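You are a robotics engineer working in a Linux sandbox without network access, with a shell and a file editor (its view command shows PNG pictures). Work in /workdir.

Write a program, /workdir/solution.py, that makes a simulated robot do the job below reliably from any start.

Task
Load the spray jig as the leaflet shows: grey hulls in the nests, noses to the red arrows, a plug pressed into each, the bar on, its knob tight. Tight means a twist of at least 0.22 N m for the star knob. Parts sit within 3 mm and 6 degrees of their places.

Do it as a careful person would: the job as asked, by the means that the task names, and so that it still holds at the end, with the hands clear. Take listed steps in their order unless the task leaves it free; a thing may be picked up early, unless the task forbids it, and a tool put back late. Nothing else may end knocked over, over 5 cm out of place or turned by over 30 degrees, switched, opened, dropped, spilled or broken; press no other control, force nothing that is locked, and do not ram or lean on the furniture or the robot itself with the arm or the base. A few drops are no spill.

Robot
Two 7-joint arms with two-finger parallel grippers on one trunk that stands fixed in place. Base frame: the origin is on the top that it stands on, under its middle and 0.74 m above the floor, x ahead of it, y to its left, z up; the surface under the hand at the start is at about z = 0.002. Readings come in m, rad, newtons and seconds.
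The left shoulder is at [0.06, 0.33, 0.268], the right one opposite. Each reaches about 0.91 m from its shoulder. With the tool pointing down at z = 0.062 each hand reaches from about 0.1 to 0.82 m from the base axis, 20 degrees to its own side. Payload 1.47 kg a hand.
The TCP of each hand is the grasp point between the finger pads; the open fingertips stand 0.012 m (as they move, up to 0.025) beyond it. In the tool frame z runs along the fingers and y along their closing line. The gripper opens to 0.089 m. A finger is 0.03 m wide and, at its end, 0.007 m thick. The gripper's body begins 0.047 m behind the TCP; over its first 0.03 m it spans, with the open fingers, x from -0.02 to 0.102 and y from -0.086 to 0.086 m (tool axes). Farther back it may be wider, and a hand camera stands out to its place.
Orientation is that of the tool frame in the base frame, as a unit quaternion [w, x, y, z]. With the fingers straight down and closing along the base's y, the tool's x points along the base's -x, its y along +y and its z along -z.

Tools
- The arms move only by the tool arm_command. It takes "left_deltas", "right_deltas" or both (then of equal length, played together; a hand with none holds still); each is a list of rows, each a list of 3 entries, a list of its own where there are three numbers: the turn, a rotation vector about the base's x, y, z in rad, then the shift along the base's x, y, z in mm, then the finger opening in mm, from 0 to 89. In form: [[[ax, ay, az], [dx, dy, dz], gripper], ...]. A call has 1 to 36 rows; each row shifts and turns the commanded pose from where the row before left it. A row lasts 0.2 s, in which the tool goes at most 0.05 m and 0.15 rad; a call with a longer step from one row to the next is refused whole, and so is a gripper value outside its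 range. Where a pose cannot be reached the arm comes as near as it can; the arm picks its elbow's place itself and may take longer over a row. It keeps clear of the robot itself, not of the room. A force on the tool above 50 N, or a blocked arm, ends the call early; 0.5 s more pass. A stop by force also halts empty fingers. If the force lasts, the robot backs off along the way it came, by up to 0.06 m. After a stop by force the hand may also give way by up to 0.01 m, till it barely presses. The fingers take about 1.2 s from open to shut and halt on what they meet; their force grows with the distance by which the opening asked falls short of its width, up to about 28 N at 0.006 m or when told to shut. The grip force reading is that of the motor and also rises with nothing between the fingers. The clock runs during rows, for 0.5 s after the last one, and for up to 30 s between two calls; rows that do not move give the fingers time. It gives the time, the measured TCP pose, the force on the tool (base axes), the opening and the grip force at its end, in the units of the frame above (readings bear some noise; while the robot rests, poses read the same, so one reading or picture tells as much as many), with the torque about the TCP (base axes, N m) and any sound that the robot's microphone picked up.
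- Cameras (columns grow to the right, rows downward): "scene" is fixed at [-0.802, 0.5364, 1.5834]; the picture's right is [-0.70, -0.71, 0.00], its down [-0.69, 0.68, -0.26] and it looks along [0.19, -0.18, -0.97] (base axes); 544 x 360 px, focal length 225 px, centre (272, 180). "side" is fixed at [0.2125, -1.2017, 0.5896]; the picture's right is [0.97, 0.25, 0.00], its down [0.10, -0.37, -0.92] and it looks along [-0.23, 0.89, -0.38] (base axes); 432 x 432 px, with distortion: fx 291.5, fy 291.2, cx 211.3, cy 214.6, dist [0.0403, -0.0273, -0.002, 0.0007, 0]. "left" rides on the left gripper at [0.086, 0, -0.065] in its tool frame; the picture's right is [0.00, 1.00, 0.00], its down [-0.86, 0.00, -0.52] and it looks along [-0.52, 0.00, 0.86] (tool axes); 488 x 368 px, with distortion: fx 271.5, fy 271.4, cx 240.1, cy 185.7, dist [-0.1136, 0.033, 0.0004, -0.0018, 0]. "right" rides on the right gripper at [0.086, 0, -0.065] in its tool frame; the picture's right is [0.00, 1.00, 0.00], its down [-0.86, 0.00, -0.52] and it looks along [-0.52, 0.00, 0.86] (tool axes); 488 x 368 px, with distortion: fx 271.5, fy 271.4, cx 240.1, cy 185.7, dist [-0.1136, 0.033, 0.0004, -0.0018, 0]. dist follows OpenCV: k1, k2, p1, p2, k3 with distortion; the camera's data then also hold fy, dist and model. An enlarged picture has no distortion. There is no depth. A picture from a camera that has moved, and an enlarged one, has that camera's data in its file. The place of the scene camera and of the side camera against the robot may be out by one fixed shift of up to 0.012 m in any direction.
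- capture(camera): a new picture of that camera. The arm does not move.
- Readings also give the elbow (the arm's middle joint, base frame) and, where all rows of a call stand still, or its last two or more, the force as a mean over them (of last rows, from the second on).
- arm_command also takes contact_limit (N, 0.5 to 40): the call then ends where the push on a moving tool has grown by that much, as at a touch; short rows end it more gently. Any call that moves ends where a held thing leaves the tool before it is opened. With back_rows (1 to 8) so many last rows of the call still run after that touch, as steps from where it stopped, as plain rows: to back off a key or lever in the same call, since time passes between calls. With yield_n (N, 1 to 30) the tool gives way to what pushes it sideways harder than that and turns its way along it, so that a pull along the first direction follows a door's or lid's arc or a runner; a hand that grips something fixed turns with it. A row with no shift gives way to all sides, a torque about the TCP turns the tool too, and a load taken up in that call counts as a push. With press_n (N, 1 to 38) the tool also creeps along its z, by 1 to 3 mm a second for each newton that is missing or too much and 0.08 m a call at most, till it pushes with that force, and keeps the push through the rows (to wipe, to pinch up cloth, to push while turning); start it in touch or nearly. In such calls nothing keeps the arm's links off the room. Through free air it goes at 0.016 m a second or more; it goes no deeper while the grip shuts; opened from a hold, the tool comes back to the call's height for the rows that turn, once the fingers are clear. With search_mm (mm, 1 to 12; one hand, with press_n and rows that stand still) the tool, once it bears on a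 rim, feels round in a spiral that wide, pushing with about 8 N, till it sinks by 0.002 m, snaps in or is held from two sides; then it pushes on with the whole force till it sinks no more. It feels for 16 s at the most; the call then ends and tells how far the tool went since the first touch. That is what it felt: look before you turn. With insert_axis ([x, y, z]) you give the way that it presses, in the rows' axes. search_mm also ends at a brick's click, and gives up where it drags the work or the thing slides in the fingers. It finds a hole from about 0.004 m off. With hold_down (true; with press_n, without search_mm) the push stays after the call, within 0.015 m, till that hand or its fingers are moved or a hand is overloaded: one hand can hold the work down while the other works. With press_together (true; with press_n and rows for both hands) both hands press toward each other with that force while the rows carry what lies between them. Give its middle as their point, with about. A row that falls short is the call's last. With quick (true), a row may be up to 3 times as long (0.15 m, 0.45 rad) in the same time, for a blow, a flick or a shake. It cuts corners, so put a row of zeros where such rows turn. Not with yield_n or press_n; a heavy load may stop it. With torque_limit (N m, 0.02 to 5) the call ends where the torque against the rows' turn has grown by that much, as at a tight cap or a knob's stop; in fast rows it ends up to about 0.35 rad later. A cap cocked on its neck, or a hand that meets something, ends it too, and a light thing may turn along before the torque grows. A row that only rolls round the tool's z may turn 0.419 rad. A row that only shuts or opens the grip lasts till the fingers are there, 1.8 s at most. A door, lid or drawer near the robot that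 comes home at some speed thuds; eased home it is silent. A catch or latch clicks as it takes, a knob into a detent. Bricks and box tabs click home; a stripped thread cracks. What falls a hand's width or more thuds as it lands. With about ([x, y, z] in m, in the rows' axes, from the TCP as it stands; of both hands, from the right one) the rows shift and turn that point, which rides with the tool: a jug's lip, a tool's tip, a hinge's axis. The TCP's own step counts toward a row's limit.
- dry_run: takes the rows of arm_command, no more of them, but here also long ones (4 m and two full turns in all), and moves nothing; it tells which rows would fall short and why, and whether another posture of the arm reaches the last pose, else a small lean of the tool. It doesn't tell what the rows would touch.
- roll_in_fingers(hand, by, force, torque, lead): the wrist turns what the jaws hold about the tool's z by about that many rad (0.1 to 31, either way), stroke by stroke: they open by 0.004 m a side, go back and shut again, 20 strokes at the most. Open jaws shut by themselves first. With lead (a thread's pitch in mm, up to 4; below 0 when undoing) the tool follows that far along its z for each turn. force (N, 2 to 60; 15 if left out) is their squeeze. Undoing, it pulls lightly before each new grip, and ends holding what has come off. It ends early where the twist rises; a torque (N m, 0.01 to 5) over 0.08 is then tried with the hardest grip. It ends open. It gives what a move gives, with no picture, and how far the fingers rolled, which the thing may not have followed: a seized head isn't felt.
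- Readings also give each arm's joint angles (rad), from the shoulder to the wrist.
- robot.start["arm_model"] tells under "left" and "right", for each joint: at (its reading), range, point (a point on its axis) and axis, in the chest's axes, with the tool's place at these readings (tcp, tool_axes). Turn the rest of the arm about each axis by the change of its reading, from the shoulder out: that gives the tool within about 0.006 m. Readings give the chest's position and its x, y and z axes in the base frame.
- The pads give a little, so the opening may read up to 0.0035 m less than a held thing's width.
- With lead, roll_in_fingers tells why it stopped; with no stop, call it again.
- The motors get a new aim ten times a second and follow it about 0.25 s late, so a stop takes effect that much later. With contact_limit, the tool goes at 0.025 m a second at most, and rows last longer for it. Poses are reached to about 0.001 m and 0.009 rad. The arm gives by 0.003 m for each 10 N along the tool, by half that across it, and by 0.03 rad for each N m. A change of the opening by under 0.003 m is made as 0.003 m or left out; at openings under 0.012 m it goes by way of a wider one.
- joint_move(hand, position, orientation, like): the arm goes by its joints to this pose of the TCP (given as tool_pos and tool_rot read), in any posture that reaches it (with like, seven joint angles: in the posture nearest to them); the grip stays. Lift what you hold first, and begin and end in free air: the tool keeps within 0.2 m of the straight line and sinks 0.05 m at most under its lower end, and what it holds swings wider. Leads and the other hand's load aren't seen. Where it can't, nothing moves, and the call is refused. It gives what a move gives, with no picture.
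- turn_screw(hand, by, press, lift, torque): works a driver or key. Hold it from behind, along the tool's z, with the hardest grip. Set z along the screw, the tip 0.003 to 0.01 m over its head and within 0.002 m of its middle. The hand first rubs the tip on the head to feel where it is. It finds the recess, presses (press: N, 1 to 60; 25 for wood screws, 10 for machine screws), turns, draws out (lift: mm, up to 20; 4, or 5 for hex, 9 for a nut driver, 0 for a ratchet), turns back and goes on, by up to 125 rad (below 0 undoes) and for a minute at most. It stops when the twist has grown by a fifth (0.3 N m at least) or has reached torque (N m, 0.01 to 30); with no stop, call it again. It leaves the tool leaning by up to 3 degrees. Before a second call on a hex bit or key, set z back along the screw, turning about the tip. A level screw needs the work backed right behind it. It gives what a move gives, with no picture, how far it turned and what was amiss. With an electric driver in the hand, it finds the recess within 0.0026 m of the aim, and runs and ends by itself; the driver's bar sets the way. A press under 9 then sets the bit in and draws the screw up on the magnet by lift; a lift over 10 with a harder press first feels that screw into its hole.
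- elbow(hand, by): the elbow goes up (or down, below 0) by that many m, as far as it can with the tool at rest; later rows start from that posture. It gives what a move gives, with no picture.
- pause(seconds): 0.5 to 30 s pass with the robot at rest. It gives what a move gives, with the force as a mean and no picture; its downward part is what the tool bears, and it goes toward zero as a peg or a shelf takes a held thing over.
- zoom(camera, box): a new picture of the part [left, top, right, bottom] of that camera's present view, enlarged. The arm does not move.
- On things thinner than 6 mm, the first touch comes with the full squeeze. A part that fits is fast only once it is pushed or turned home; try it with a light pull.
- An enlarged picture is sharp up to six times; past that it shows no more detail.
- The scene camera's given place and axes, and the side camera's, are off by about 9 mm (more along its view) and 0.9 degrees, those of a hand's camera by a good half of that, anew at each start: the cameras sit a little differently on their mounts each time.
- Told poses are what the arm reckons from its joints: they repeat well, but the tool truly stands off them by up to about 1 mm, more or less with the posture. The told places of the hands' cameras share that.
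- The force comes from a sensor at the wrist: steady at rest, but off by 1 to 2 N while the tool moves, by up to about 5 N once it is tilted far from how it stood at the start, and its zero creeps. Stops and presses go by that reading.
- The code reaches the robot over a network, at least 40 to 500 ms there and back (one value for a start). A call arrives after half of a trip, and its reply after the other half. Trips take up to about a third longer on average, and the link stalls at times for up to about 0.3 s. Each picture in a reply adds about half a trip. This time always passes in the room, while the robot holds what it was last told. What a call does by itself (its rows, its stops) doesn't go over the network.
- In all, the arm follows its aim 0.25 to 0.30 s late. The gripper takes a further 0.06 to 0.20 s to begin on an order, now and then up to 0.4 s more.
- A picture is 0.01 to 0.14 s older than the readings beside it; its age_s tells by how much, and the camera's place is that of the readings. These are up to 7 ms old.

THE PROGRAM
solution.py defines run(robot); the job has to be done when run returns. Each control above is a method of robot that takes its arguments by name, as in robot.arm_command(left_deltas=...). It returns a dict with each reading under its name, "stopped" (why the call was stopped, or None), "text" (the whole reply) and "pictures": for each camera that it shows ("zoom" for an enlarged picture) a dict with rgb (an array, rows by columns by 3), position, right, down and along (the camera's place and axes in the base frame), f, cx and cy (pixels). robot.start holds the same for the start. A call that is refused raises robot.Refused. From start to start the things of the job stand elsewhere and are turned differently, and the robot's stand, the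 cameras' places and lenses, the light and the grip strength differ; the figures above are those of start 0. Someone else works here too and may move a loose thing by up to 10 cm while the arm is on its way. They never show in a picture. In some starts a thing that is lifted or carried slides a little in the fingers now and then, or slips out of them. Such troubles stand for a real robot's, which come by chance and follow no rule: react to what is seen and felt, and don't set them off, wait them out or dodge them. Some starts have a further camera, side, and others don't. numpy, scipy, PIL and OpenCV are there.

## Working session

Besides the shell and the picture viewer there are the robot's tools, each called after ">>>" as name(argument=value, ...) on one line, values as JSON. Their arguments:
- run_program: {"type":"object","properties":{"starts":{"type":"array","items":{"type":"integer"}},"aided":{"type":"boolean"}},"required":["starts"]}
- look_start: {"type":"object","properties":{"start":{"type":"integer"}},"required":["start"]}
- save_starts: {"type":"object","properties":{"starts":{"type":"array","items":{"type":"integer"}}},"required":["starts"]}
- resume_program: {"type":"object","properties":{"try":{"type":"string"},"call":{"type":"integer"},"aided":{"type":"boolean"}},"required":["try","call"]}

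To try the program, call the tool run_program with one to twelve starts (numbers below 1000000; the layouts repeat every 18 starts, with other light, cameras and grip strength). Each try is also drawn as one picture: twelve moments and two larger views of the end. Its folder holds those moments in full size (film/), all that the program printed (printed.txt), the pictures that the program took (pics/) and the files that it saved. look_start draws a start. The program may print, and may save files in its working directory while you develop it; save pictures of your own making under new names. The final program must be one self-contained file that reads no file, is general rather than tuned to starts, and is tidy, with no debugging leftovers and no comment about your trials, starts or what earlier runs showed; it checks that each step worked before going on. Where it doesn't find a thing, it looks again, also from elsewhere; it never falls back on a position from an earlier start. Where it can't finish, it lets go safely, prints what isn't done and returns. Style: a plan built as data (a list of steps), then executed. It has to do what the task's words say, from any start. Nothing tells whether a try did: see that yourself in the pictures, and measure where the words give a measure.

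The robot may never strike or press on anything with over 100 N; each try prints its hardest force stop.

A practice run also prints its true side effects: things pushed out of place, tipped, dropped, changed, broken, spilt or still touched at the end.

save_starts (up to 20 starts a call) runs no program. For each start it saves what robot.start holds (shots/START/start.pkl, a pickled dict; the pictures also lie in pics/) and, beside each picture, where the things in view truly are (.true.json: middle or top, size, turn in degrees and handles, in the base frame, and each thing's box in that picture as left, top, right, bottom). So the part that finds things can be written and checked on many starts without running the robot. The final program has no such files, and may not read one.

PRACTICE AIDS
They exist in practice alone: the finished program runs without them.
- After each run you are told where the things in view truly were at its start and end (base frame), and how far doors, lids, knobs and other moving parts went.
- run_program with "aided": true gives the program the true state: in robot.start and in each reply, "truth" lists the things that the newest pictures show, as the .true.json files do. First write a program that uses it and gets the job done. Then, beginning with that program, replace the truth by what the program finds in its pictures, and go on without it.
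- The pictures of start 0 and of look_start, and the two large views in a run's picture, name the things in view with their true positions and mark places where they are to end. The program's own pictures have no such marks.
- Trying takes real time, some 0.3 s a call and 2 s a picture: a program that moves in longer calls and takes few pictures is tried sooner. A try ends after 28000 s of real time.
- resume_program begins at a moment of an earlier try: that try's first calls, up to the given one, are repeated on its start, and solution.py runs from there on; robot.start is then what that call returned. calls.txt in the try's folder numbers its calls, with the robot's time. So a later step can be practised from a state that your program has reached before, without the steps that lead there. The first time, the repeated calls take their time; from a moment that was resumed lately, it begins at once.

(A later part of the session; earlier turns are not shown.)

>>> run_program(starts=[61,62,63,64,65,66,67,68,69,70,71,73], aided=true)

```text
start 61: the program ran to its end; ended at 549 s after 269 calls; force stops 0; side effects: none; picture: runs/040_start61/film.png
truly, at the start (base frame, m): primed hull middle [0.334, 0.429, 0.017], turned -63.0 degrees; primed hull middle [0.369, 0.355, 0.017], turned -68.0 degrees; primed hull middle [0.365, -0.31, 0.017], turned 79.0 degrees; primed hull middle [0.346, -0.39, 0.017], turned -105.0 degrees; clamp bar middle [0.503, 0.003, 0.008], turned -92.0 degrees; masking plug middle [0.261, 0.303, 0.015], turned -65.0 degrees; masking plug middle [0.248, -0.283, 0.015], turned -103.0 degrees; masking plug middle [0.229, -0.363, 0.015], turned -103.0 degrees; star knob middle [0.205, -0.043, 0.011], turned 175.0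 degrees; blue kitting tray middle [0.311, 0.372, 0.007], turned -65.0 degrees; leaflet middle [0.638, -0.09, 0.133], turned -89.0 degrees; blue kitting tray middle [0.312, -0.34, 0.007], turned -103.0 degrees
truly, at the end (base frame, m): primed hull middle [0.369, 0.056, 0.021], turned -90.0 degrees; primed hull middle [0.369, 0.129, 0.021], turned -90.0 degrees; primed hull middle [0.369, -0.036, 0.021], turned -90.0 degrees; primed hull middle [0.369, -0.11, 0.021], turned -90.0 degrees; clamp bar middle [0.366, 0.009, 0.048], turned -90.0 degrees; masking plug middle [0.365, 0.129, 0.033], turned -125.0 degrees; masking plug middle [0.365, 0.056, 0.033], turned -85.0 degrees; masking plug middle [0.365, -0.11, 0.033], turned -71.0 degrees; masking plug middle [0.365, -0.036, 0.033], turned -72.0 degrees; star knob middle [0.365, 0.01, 0.065], turned 154.0 degrees; blue kitting tray middle [0.311, 0.372, 0.007], turned -65.0 degrees; blue kitting tray middle [0.312, -0.34, 0.007], turned -103.0 degrees; shipping label middle [0.259, -0.71, 0.075], turned -90.0 degrees; label feeder middle [0.285, -0.71, 0.038], turned -90.0 degrees; green model box middle [0.074, -0.67, 0.021], turned -2.0 degrees
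 END real 593s cpu 15s robot 548s calls 269 pics 89

start 62: the program ran to its end; ended at 621 s after 288 calls; force stops 0; side effects: none; picture: runs/040_start62/film.png
truly, at the start (base frame, m): primed hull middle [0.473, 0.425, 0.017], turned -72.0 degrees; primed hull middle [0.497, 0.346, 0.017], turned -77.0 degrees; primed hull middle [0.432, -0.316, 0.017], turned 85.0 degrees; primed hull middle [0.421, -0.397, 0.017], turned -99.0 degrees; clamp bar middle [0.48, -0.011, 0.008], turned -94.0 degrees; masking plug middle [0.358, 0.391, 0.015], turned -74.0 degrees; masking plug middle [0.382, 0.312, 0.015], turned -74.0 degrees; masking plug middle [0.313, -0.3, 0.015], turned -97.0 degrees; masking plug middle [0.302, -0.381, 0.015], turned -97.0 degrees; star knob middle [0.159, -0.034, 0.011], turned 150.0 degrees; blue kitting tray middle [0.382, -0.35, 0.007], turned -97.0 degrees; leaflet middle [0.639, -0.009, 0.133], turned -90.0 degrees; blue kitting tray middle [0.442, 0.373, 0.007], turned -74.0 degrees
truly, at the end (base frame, m): primed hull middle [0.369, 0.055, 0.021], turned -90.0 degrees; primed hull middle [0.369, 0.13, 0.021], turned -90.0 degrees; primed hull middle [0.369, -0.036, 0.021], turned -90.0 degrees; primed hull middle [0.369, -0.11, 0.021], turned -90.0 degrees; clamp bar middle [0.365, 0.009, 0.048], turned -90.0 degrees; masking plug middle [0.365, -0.036, 0.033], turned -68.0 degrees; masking plug middle [0.365, -0.11, 0.033], turned -67.0 degrees; star knob middle [0.365, 0.01, 0.065], turned 151.0 degrees; blue kitting tray middle [0.382, -0.35, 0.007], turned -97.0 degrees; blue kitting tray middle [0.442, 0.373, 0.007], turned -74.0 degrees; shipping label middle [0.259, -0.71, 0.075],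 turned -90.0 degrees; label feeder middle [0.285, -0.71, 0.038], turned -90.0 degrees; green model box middle [0.074, -0.67, 0.021], turned -2.0 degrees
 END real 622s cpu 22s robot 621s calls 288 pics 98

start 63: the program ran to its end; ended at 576 s after 273 calls; force stops 0; side effects: none; picture: runs/040_start63/film.png
truly, at the start (base frame, m): primed hull middle [0.321, 0.483, 0.017], turned -77.0 degrees; primed hull middle [0.336, 0.403, 0.017], turned -82.0 degrees; primed hull middle [0.479, -0.179, 0.017], turned 92.0 degrees; primed hull middle [0.479, -0.261, 0.017], turned -92.0 degrees; clamp bar middle [0.478, 0.139, 0.008], turned -89.0 degrees; masking plug middle [0.203, 0.461, 0.015], turned -79.0 degrees; masking plug middle [0.218, 0.38, 0.015], turned -79.0 degrees; masking plug middle [0.359, -0.179, 0.015], turned -90.0 degrees; masking plug middle [0.359, -0.261, 0.015], turned -90.0 degrees; star knob middle [0.108, -0.02, 0.011], turned 122.0 degrees; leaflet middle [0.638, 0.142, 0.133], turned -89.0 degrees; blue kitting tray middle [0.434, -0.22, 0.007], turned -90.0 degrees; blue kitting tray middle [0.285, 0.435, 0.007], turned -79.0 degrees
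truly, at the end (base frame, m): primed hull middle [0.369, 0.23, 0.021], turned -90.0 degrees; primed hull middle [0.369, 0.156, 0.021], turned -90.0 degrees; primed hull middle [0.369, 0.064, 0.021], turned -90.0 degrees; primed hull middle [0.369, -0.01, 0.021], turned -90.0 degrees; clamp bar middle [0.365, 0.109, 0.048], turned -90.0 degrees; masking plug middle [0.365, -0.01, 0.033], turned -61.0 degrees; masking plug middle [0.365, 0.064, 0.033], turned -30.0 degrees; star knob middle [0.365, 0.11, 0.065], turned 33.0 degrees; blue kitting tray middle [0.285, 0.435, 0.007], turned -79.0 degrees; blue kitting tray middle [0.434, -0.22, 0.007], turned -90.0 degrees; shipping label middle [0.259, -0.61, 0.075], turned -90.0 degrees; label feeder middle [0.285, -0.61, 0.038], turned -90.0 degrees; green model box middle [0.074, -0.57, 0.021], turned -2.0 degrees
 END real 615s cpu 16s robot 576s calls 273 pics 91

start 64: the program ran to its end; ended at 591 s after 260 calls; force stops 0; side effects: none; picture: runs/040_start64/film.png
truly, at the start (base frame, m): primed hull middle [0.387, 0.362, 0.017], turned -72.0 degrees; primed hull middle [0.409, 0.283, 0.017], turned -77.0 degrees; primed hull middle [0.352, -0.315, 0.017], turned 97.0 degrees; primed hull middle [0.359, -0.397, 0.017], turned -87.0 degrees; clamp bar middle [0.484, -0.024, 0.008], turned -92.0 degrees; masking plug middle [0.271, 0.329, 0.015], turned -74.0 degrees; masking plug middle [0.294, 0.25, 0.015], turned -74.0 degrees; masking plug middle [0.233, -0.325, 0.015], turned -85.0 degrees; masking plug middle [0.24, -0.407, 0.015], turned -85.0 degrees; star knob middle [0.239, 0.006, 0.012], turned 32.0 degrees; leaflet middle [0.642, -0.041, 0.133], turned -91.0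 degrees; blue kitting tray middle [0.311, -0.36, 0.007], turned -85.0 degrees; blue kitting tray middle [0.355, 0.31, 0.007], turned -74.0 degrees
truly, at the end (base frame, m): primed hull middle [0.37, 0.006, 0.021], turned -90.0 degrees; primed hull middle [0.37, 0.079, 0.021], turned -90.0 degrees; primed hull middle [0.369, -0.086, 0.021], turned -90.0 degrees; primed hull middle [0.369, -0.16, 0.021], turned -90.0 degrees; clamp bar middle [0.365, -0.041, 0.048], turned -90.0 degrees; masking plug middle [0.366, 0.079, 0.033], turned -74.0 degrees; masking plug middle [0.365, -0.086, 0.033], turned -55.0 degrees; masking plug middle [0.365, -0.16, 0.033], turned -25.0 degrees; star knob middle [0.365, -0.04, 0.065], turned 30.0 degrees; blue kitting tray middle [0.355, 0.31, 0.007], turned -74.0 degrees; blue kitting tray middle [0.311, -0.36, 0.007], turned -85.0 degrees; shipping label middle [0.259, -0.76, 0.075], turned -90.0 degrees; label feeder middle [0.285, -0.76, 0.038], turned -90.0 degrees; green model box middle [0.074, -0.72, 0.021], turned -2.0 degrees
 END real 612s cpu 15s robot 591s calls 260 pics 87

start 65: the program ran to its end; ended at 693 s after 284 calls; force stops 0; side effects: none; picture: runs/040_start65/film.png
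truly, at the start (base frame, m): primed hull middle [0.336, 0.397, 0.017], turned -105.0 degrees; primed hull middle [0.313, 0.319, 0.017], turned -110.0 degrees; primed hull middle [0.446, -0.334, 0.017], turned 70.0 degrees; primed hull middle [0.415, -0.411, 0.017], turned -114.0 degrees; clamp bar middle [0.501, 0.069, 0.008], turned -95.0 degrees; masking plug middle [0.221, 0.432, 0.015], turned -107.0 degrees; masking plug middle [0.334, -0.29, 0.015], turned -112.0 degrees; masking plug middle [0.304, -0.366, 0.015], turned -112.0 degrees; star knob middle [0.179, -0.23, 0.011], turned 5.0 degrees; blue kitting tray middle [0.388, -0.356, 0.007], turned -112.0 degrees; leaflet middle [0.648, 0.01, 0.133], turned -90.0 degrees; blue kitting tray middle [0.281, 0.371, 0.007], turned -107.0 degrees
truly, at the end (base frame, m): primed hull middle [0.369, 0.13, 0.021], turned -90.0 degrees; primed hull middle [0.369, 0.056, 0.021], turned -90.0 degrees; primed hull middle [0.369, -0.036, 0.021], turned -90.0 degrees; primed hull middle [0.369, -0.11, 0.021], turned -90.0 degrees; clamp bar middle [0.365, 0.01, 0.048], turned -90.0 degrees; masking plug middle [0.365, -0.036, 0.033], turned -82.0 degrees; masking plug middle [0.365, -0.11, 0.033], turned -82.0 degrees; star knob middle [0.365, 0.01, 0.065], turned -88.0 degrees; blue kitting tray middle [0.388, -0.356, 0.007], turned -112.0 degrees; blue kitting tray middle [0.281, 0.371, 0.007], turned -107.0 degrees; shipping label middle [0.259, -0.71, 0.075], turned -90.0 degrees; label feeder middle [0.285, -0.71, 0.038], turned -90.0 degrees; green model box middle [0.074, -0.67, 0.021], turned -2.0 degrees
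 END real 677s cpu 18s robot 692s calls 284 pics 93

start 66: the program ran to its end; ended at 624 s after 270 calls; force stops 0; side effects: none; picture: runs/040_start66/film.png
truly, at the start (base frame, m): primed hull middle [0.353, 0.381, 0.017], turned -68.0 degrees; primed hull middle [0.382, 0.304, 0.017], turned -73.0 degrees; primed hull middle [0.334, -0.384, 0.017], turned 69.0 degrees; primed hull middle [0.303, -0.46, 0.017], turned -115.0 degrees; clamp bar middle [0.468, -0.057, 0.008], turned -90.0 degrees; masking plug middle [0.241, 0.339, 0.015], turned -70.0 degrees; masking plug middle [0.269, 0.262, 0.015], turned -70.0 degrees; masking plug middle [0.224, -0.338, 0.015], turned -113.0 degrees; masking plug middle [0.192, -0.413, 0.015], turned -113.0 degrees; star knob middle [0.21, -0.09, 0.011], turned -47.0 degrees; leaflet middle [0.637, -0.057, 0.133], turned -89.0 degrees; blue kitting tray middle [0.277, -0.404, 0.007], turned -113.0 degrees; blue kitting tray middle [0.325, 0.327, 0.007], turned -70.0 degrees
truly, at the end (base frame, m): primed hull middle [0.369, 0.006, 0.021], turned -90.0 degrees; primed hull middle [0.369, 0.08, 0.021], turned -90.0 degrees; primed hull middle [0.369, -0.086, 0.021], turned -90.0 degrees; primed hull middle [0.369, -0.16, 0.021], turned -90.0 degrees; clamp bar middle [0.365, -0.04, 0.048], turned -90.0 degrees; masking plug middle [0.365, 0.08, 0.033], turned -100.0 degrees; masking plug middle [0.365, 0.006, 0.033], turned -100.0 degrees; masking plug middle [0.365, -0.16, 0.033], turned -83.0 degrees; masking plug middle [0.365, -0.086, 0.033], turned -52.0 degrees; star knob middle [0.365, -0.04, 0.065], turned 104.0 degrees; blue kitting tray middle [0.325, 0.327, 0.007],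 turned -70.0 degrees; blue kitting tray middle [0.277, -0.404, 0.007], turned -113.0 degrees; shipping label middle [0.259, -0.76, 0.075], turned -90.0 degrees; label feeder middle [0.285, -0.76, 0.038], turned -90.0 degrees; green model box middle [0.074, -0.72, 0.021], turned -2.0 degrees
 END real 632s cpu 15s robot 624s calls 270 pics 89

start 67: the program ran to its end; ended at 552 s after 273 calls; force stops 0; side effects: none; picture: runs/040_start67/film.png
truly, at the start (base frame, m): primed hull middle [0.288, 0.566, 0.017], turned -69.0 degrees; primed hull middle [0.314, 0.488, 0.017], turned -74.0 degrees; primed hull middle [0.399, -0.154, 0.017], turned 96.0 degrees; primed hull middle [0.404, -0.236, 0.017], turned -88.0 degrees; clamp bar middle [0.491, 0.253, 0.008], turned -94.0 degrees; masking plug middle [0.174, 0.527, 0.015], turned -71.0 degrees; masking plug middle [0.201, 0.449, 0.015], turned -71.0 degrees; masking plug middle [0.279, -0.162, 0.015], turned -86.0 degrees; masking plug middle [0.284, -0.244, 0.015], turned -86.0 degrees; star knob middle [0.141, 0.087, 0.011], turned -145.0 degrees; blue kitting tray middle [0.259, 0.512, 0.007], turned -71.0 degrees; leaflet middle [0.642, 0.137, 0.133], turned -92.0 degrees; blue kitting tray middle [0.357, -0.198, 0.007], turned -86.0 degrees
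truly, at the end (base frame, m): primed hull middle [0.369, 0.28, 0.021], turned -90.0 degrees; primed hull middle [0.37, 0.206, 0.021], turned -90.0 degrees; primed hull middle [0.369, 0.114, 0.021], turned -90.0 degrees; primed hull middle [0.37, 0.04, 0.021], turned -90.0 degrees; clamp bar middle [0.366, 0.16, 0.048], turned -90.0 degrees; masking plug middle [0.365, 0.28, 0.033], turned -131.0 degrees; masking plug middle [0.366, 0.206, 0.033], turned -132.0 degrees; masking plug middle [0.365, 0.114, 0.033], turned -56.0 degrees; masking plug middle [0.366, 0.04, 0.033], turned -66.0 degrees; star knob middle [0.365, 0.16, 0.065], turned -86.0 degrees; blue kitting tray middle [0.357, -0.198, 0.007], turned -86.0 degrees; blue kitting tray middle [0.259, 0.512, 0.007], turned -71.0 degrees; shipping label middle [0.259, -0.56, 0.075], turned -90.0 degrees; label feeder middle [0.285, -0.56, 0.038], turned -90.0 degrees; green model box middle [0.074, -0.52, 0.021], turned -2.0 degrees
 END real 584s cpu 16s robot 552s calls 273 pics 93

start 68: the program ran to its end; ended at 569 s after 276 calls; force stops 0; side effects: none; picture: runs/040_start68/film.png
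truly, at the start (base frame, m): primed hull middle [0.483, 0.363, 0.017], turned -73.0 degrees; primed hull middle [0.504, 0.284, 0.017], turned -78.0 degrees; primed hull middle [0.329, -0.331, 0.017], turned 108.0 degrees; primed hull middle [0.352, -0.409, 0.017], turned -76.0 degrees; clamp bar middle [0.506, -0.027, 0.008], turned -90.0 degrees; masking plug middle [0.367, 0.332, 0.015], turned -75.0 degrees; masking plug middle [0.388, 0.253, 0.015], turned -75.0 degrees; masking plug middle [0.214, -0.364, 0.015], turned -74.0 degrees; masking plug middle [0.237, -0.443, 0.015], turned -74.0 degrees; star knob middle [0.164, -0.175, 0.011], turned 143.0 degrees; leaflet middle [0.648, -0.04, 0.133], turned -90.0 degrees; blue kitting tray middle [0.297, -0.383, 0.007], turned -74.0 degrees; blue kitting tray middle [0.45, 0.312, 0.007], turned -75.0 degrees
truly, at the end (base frame, m): primed hull middle [0.369, 0.005, 0.021], turned -90.0 degrees; primed hull middle [0.369, 0.08, 0.021], turned -90.0 degrees; primed hull middle [0.368, -0.16, 0.021], turned -90.0 degrees; primed hull middle [0.369, -0.086, 0.021], turned -90.0 degrees; clamp bar middle [0.365, -0.039, 0.048], turned -90.0 degrees; masking plug middle [0.364, -0.16, 0.033], turned -139.0 degrees; masking plug middle [0.365, 0.08, 0.033], turned -13.0 degrees; masking plug middle [0.365, -0.086, 0.033], turned -14.0 degrees; star knob middle [0.365, -0.04, 0.065], turned 149.0 degrees; blue kitting tray middle [0.297, -0.383, 0.007], turned -74.0 degrees; blue kitting tray middle [0.45, 0.312, 0.007], turned -75.0 degrees; shipping label middle [0.259, -0.76, 0.075], turned -90.0 degrees; label feeder middle [0.285, -0.76, 0.038], turned -90.0 degrees; green model box middle [0.074, -0.72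, 0.021], turned -2.0 degrees
 END real 602s cpu 16s robot 569s calls 276 pics 91

start 69: the program ran to its end; ended at 578 s after 262 calls; force stops 0; side effects: none; picture: runs/040_start69/film.png
truly, at the start (base frame, m): primed hull middle [0.323, 0.361, 0.017], turned -59.0 degrees; primed hull middle [0.363, 0.289, 0.017], turned -64.0 degrees; primed hull middle [0.313, -0.334, 0.017], turned 94.0 degrees; primed hull middle [0.316, -0.416, 0.017], turned -90.0 degrees; clamp bar middle [0.481, -0.068, 0.008], turned 101.0 degrees; masking plug middle [0.193, -0.338, 0.015], turned -88.0 degrees; masking plug middle [0.196, -0.42, 0.015], turned -88.0 degrees; star knob middle [0.247, -0.221, 0.012], turned -116.0 degrees; leaflet middle [0.644, -0.036, 0.133], turned -88.0 degrees; blue kitting tray middle [0.303, 0.303, 0.007], turned -61.0 degrees; blue kitting tray middle [0.269, -0.377, 0.007], turned -88.0 degrees
truly, at the end (base frame, m): primed hull middle [0.369, 0.006, 0.021], turned -90.0 degrees; primed hull middle [0.37, 0.08, 0.021], turned -90.0 degrees; primed hull middle [0.369, -0.16, 0.021], turned -90.0 degrees; primed hull middle [0.369, -0.086, 0.021], turned -90.0 degrees; clamp bar middle [0.365, -0.041, 0.048], turned 90.0 degrees; masking plug middle [0.365, -0.16, 0.033], turned -58.0 degrees; masking plug middle [0.365, -0.086, 0.033], turned -28.0 degrees; star knob middle [0.365, -0.04, 0.065], turned -152.0 degrees; blue kitting tray middle [0.303, 0.303, 0.007], turned -61.0 degrees; blue kitting tray middle [0.269, -0.377, 0.007], turned -88.0 degrees; shipping label middle [0.259, -0.76, 0.075], turned -90.0 degrees; label feeder middle [0.285, -0.76, 0.038], turned -90.0 degrees; green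 model box middle [0.074, -0.72, 0.021], turned -2.0 degrees
 END real 603s cpu 15s robot 578s calls 262 pics 88

start 70: the program ran to its end; ended at 644 s after 278 calls; force stops 0; side effects: none; picture: runs/040_start70/film.png
truly, at the start (base frame, m): primed hull middle [0.356, 0.379, 0.017], turned -67.0 degrees; primed hull middle [0.386, 0.303, 0.017], turned -72.0 degrees; primed hull middle [0.467, -0.321, 0.017], turned 93.0 degrees; primed hull middle [0.468, -0.403, 0.017], turned -91.0 degrees; clamp bar middle [0.479, -0.062, 0.008], turned -92.0 degrees; masking plug middle [0.244, 0.336, 0.015], turned -69.0 degrees; masking plug middle [0.274, 0.259, 0.015], turned -69.0 degrees; masking plug middle [0.347, -0.322, 0.015], turned -89.0 degrees; masking plug middle [0.348, -0.404, 0.015], turned -89.0 degrees; star knob middle [0.18, 0.094, 0.011], turned -95.0 degrees; blue kitting tray middle [0.422, -0.362, 0.007], turned -89.0 degrees; leaflet middle [0.637, -0.01, 0.133], turned -89.0 degrees; blue kitting tray middle [0.329, 0.325, 0.007], turned -69.0 degrees
truly, at the end (base frame, m): primed hull middle [0.37, 0.006, 0.021], turned -90.0 degrees; primed hull middle [0.369, 0.08, 0.021], turned -90.0 degrees; primed hull middle [0.37, -0.086, 0.021], turned -90.0 degrees; primed hull middle [0.368, -0.159, 0.021], turned -90.0 degrees; clamp bar middle [0.365, -0.041, 0.048], turned -90.0 degrees; masking plug middle [0.365, 0.08, 0.033], turned -99.0 degrees; masking plug middle [0.366, -0.086, 0.033], turned -59.0 degrees; masking plug middle [0.364, -0.159, 0.033], turned -60.0 degrees; star knob middle [0.365, -0.04, 0.065], turned -150.0 degrees; blue kitting tray middle [0.329, 0.325, 0.007], turned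 -69.0 degrees; blue kitting tray middle [0.422, -0.362, 0.007], turned -89.0 degrees; shipping label middle [0.259, -0.76, 0.075], turned -90.0 degrees; label feeder middle [0.285, -0.76, 0.038], turned -90.0 degrees; green model box middle [0.074, -0.72, 0.021], turned -2.0 degrees
 END real 626s cpu 15s robot 643s calls 278 pics 92

start 71: the program ran to its end; ended at 589 s after 280 calls; force stops 0; side effects: none; picture: runs/040_start71/film.png
truly, at the start (base frame, m): primed hull middle [0.301, 0.467, 0.017], turned -60.0 degrees; primed hull middle [0.34, 0.395, 0.017], turned -65.0 degrees; primed hull middle [0.416, -0.267, 0.017], turned 90.0 degrees; primed hull middle [0.413, -0.349, 0.017], turned -94.0 degrees; clamp bar middle [0.493, 0.087, 0.008], turned -83.0 degrees; masking plug middle [0.196, 0.411, 0.015], turned -62.0 degrees; masking plug middle [0.234, 0.339, 0.015], turned -62.0 degrees; masking plug middle [0.296, -0.263, 0.015], turned -92.0 degrees; masking plug middle [0.294, -0.345, 0.015], turned -92.0 degrees; star knob middle [0.229, 0.202, 0.012], turned 82.0 degrees; leaflet middle [0.648, 0.028, 0.133], turned -90.0 degrees; blue kitting tray middle [0.37, -0.307, 0.007], turned -92.0 degrees; blue kitting tray middle [0.281, 0.41, 0.007], turned -62.0 degrees
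truly, at the end (base frame, m): primed hull middle [0.369, 0.106, 0.021], turned -90.0 degrees; primed hull middle [0.37, 0.18, 0.021], turned -90.0 degrees; primed hull middle [0.369, 0.014, 0.021], turned -90.0 degrees; primed hull middle [0.369, -0.06, 0.021], turned -90.0 degrees; clamp bar middle [0.365, 0.059, 0.048], turned -90.0 degrees; masking plug middle [0.365, 0.106, 0.033], turned -122.0 degrees; masking plug middle [0.366, 0.18, 0.033], turned -89.0 degrees; masking plug middle [0.365, -0.06, 0.033], turned -92.0 degrees; masking plug middle [0.365, 0.014, 0.033], turned -32.0 degrees; star knob middle [0.365, 0.06, 0.065], turned 32.0 degrees; blue kitting tray middle [0.37, -0.307, 0.007], turned -92.0 degrees; blue kitting tray middle [0.281, 0.41, 0.007], turned -62.0 degrees; shipping label middle [0.259, -0.66, 0.075], turned -90.0 degrees; label feeder middle [0.285, -0.66, 0.038], turned -90.0 degrees; green model box middle [0.074, -0.62, 0.021], turned -2.0 degrees
 END real 595s cpu 15s robot 589s calls 280 pics 91

start 73: the program ran to its end; ended at 611 s after 309 calls; force stops 0; side effects: none; picture: runs/040_start73/film.png
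truly, at the start (base frame, m): primed hull middle [0.37, 0.366, 0.017], turned -111.0 degrees; primed hull middle [0.338, 0.291, 0.017], turned -116.0 degrees; primed hull middle [0.38, -0.288, 0.017], turned 103.0 degrees; primed hull middle [0.395, -0.369, 0.017], turned -81.0 degrees; clamp bar middle [0.455, -0.004, 0.008], turned -87.0 degrees; masking plug middle [0.262, -0.311, 0.015], turned -79.0 degrees; masking plug middle [0.277, -0.391, 0.015], turned -79.0 degrees; star knob middle [0.022, -0.182, 0.011], turned 49.0 degrees; leaflet middle [0.598, 0.01, 0.133], turned -90.0 degrees; blue kitting tray middle [0.312, 0.346, 0.007], turned -113.0 degrees; blue kitting tray middle [0.343, -0.337, 0.007], turned -79.0 degrees
truly, at the end (base frame, m): primed hull middle [0.319, 0.13, 0.021], turned -90.0 degrees; primed hull middle [0.319, 0.056, 0.021], turned -90.0 degrees; primed hull middle [0.319, -0.036, 0.021], turned -90.0 degrees; primed hull middle [0.32, -0.11, 0.021], turned -90.0 degrees; clamp bar middle [0.315, 0.009, 0.048], turned -90.0 degrees; masking plug middle [0.315, 0.056, 0.033], turned 157.0 degrees; masking plug middle [0.315, 0.13, 0.033], turned -144.0 degrees; masking plug middle [0.315, -0.036, 0.033], turned -18.0 degrees; masking plug middle [0.316, -0.11, 0.033], turned -20.0 degrees; blue kitting tray middle [0.343, -0.337, 0.007], turned -79.0 degrees; blue kitting tray middle [0.312, 0.347, 0.007], turned -113.0 degrees; shipping label middle [0.209, -0.71, 0.075], turned -90.0 degrees; label feeder middle [0.235, -0.71, 0.038], turned -90.0 degrees
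 END real 620s cpu 25s robot 611s calls 309 pics 101
```

```bash
cd /workdir && ./S 040 | grep -v SLID | sed -E 's/ END real.*//; s/== runs.040_//' | tr '\n' ';' | cut -c1-1500; echo; for d in runs/040*; do echo -n "$(grep -c '^Done' $d/dev.txt)/$(grep PROD $d/dev.txt | tail -1 | tr -d ' PROD')/$(grep -c snap $d/dev.txt) "; done; echo; ls runs/040_start73 runs/040_start73/film
```

```text
start61 ;start62 ;hull in nest 2: the hull is not where it was seen;hull in nest 1: the hull is not where it was seen;hull in nest 1: the hull is not where it was seen;start63 ;hull in nest 3: the hull is not where it was seen;start64 ;start65 ;hull in nest 1: the hull is not where it was seen;knob tight: the left arm can't get there;start66 ;start67 ;hull in nest 1: the hull is not where it was seen;start68 ;start69 ;start70 ;hull in nest 1: the hull is not where it was seen;start71 ;start73 ;knob tight: the knob has to be set down and taken anew;

17/-0.6/8 17/-0.3/8 17/-0.3/8 17/-0.6/8 17/-0.4/8 17/-0.6/8 17/0.4/8 17/-0.6/8 17/0.5/8 17/0.7/8 17/-0.5/8 17/-0.2/8 
runs/040_start73:
calls.txt
dev.txt
film
film.png
log.pkl
pics
printed.txt
solution.py

runs/040_start73/film:
00_0s.png
01_27s.png
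02_52s.png
03_76s.png
04_98s.png
05_126s.png
06_170s.png
07_214s.png
08_268s.png
09_332s.png
10_415s.png
11_611s.png
```

View /workdir/runs/040_start73/film.png

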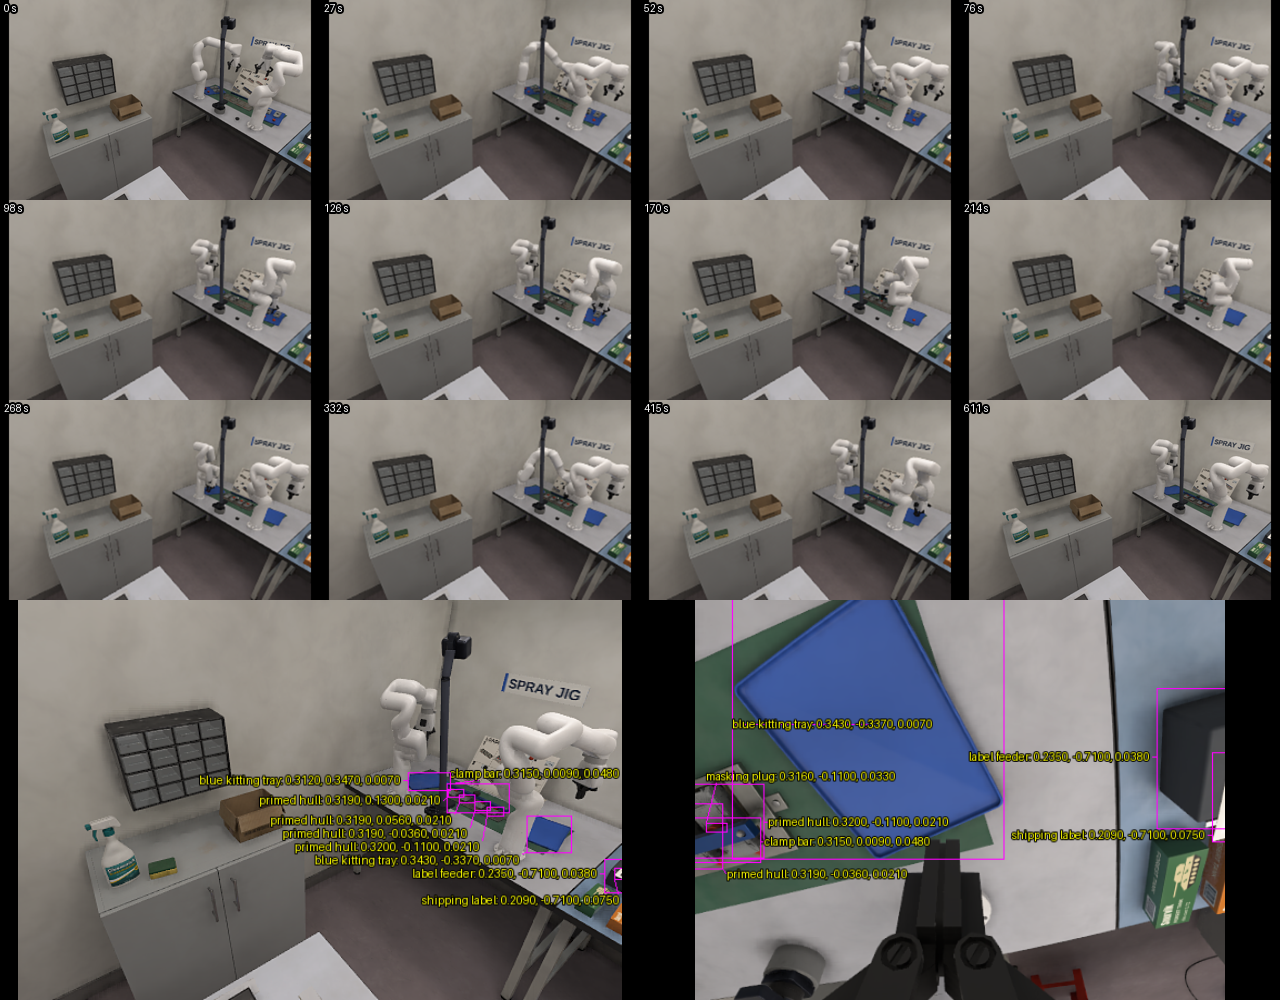

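```bash
cd /workdir && awk 'length>110 {print FILENAME": "FNR": "$0}' src/*.py; wc -l src/*.py; cat build.py
```

```text
src/i_job.py: 349:         for clutter, pose in bare_spots(shape, grid[abs(apart(grid.T, arm.shoulder) - 0.39) < 0.14], self.views):
src/i_job.py: 354:         return islice((spot for spot in spots if clearances(carry(spot[1], footprint), blocks).min() > 0.02), 400)
src/i_job.py: 368:                  if elbow_room(tool, arm.opening + LOOSE, blocks) > 5 * MM and arm.posture(tool, blocks) is not None)
src/i_job.py: 412:         hull = min((pose for shape, pose in self.seated if shape is HULL), key=lambda pose: abs(pose[1, 3] - y))
src/i_job.py: 524:                 self.set_down(self.arm, raised(self.arm.aim, -carry(self.arm.aim, self.arm.bulk())[:, 2].min()))
   99 src/a_geometry.py
  134 src/b_view.py
  133 src/c_fit.py
   66 src/d_shapes.py
  113 src/e_find.py
  112 src/e_tumbled.py
   90 src/f_room.py
  263 src/g_arm.py
  132 src/h_grasp.py
  545 src/i_job.py
 1687 total
import glob,sys
s='\n\n'.join(open(f).read().strip('\n')+'\n' for f in sorted(glob.glob('/workdir/src/[a-z]_*.py')))
if 'final' not in sys.argv:
    s+=open('/workdir/devtail.py').read()
    for x in sys.argv[1:]: s+='\n'+open('/workdir/'+x).read()
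compile(s,'solution.py','exec')
open('/workdir/solution.py','w').write(s)
print(len(s.splitlines()),'lines')
```

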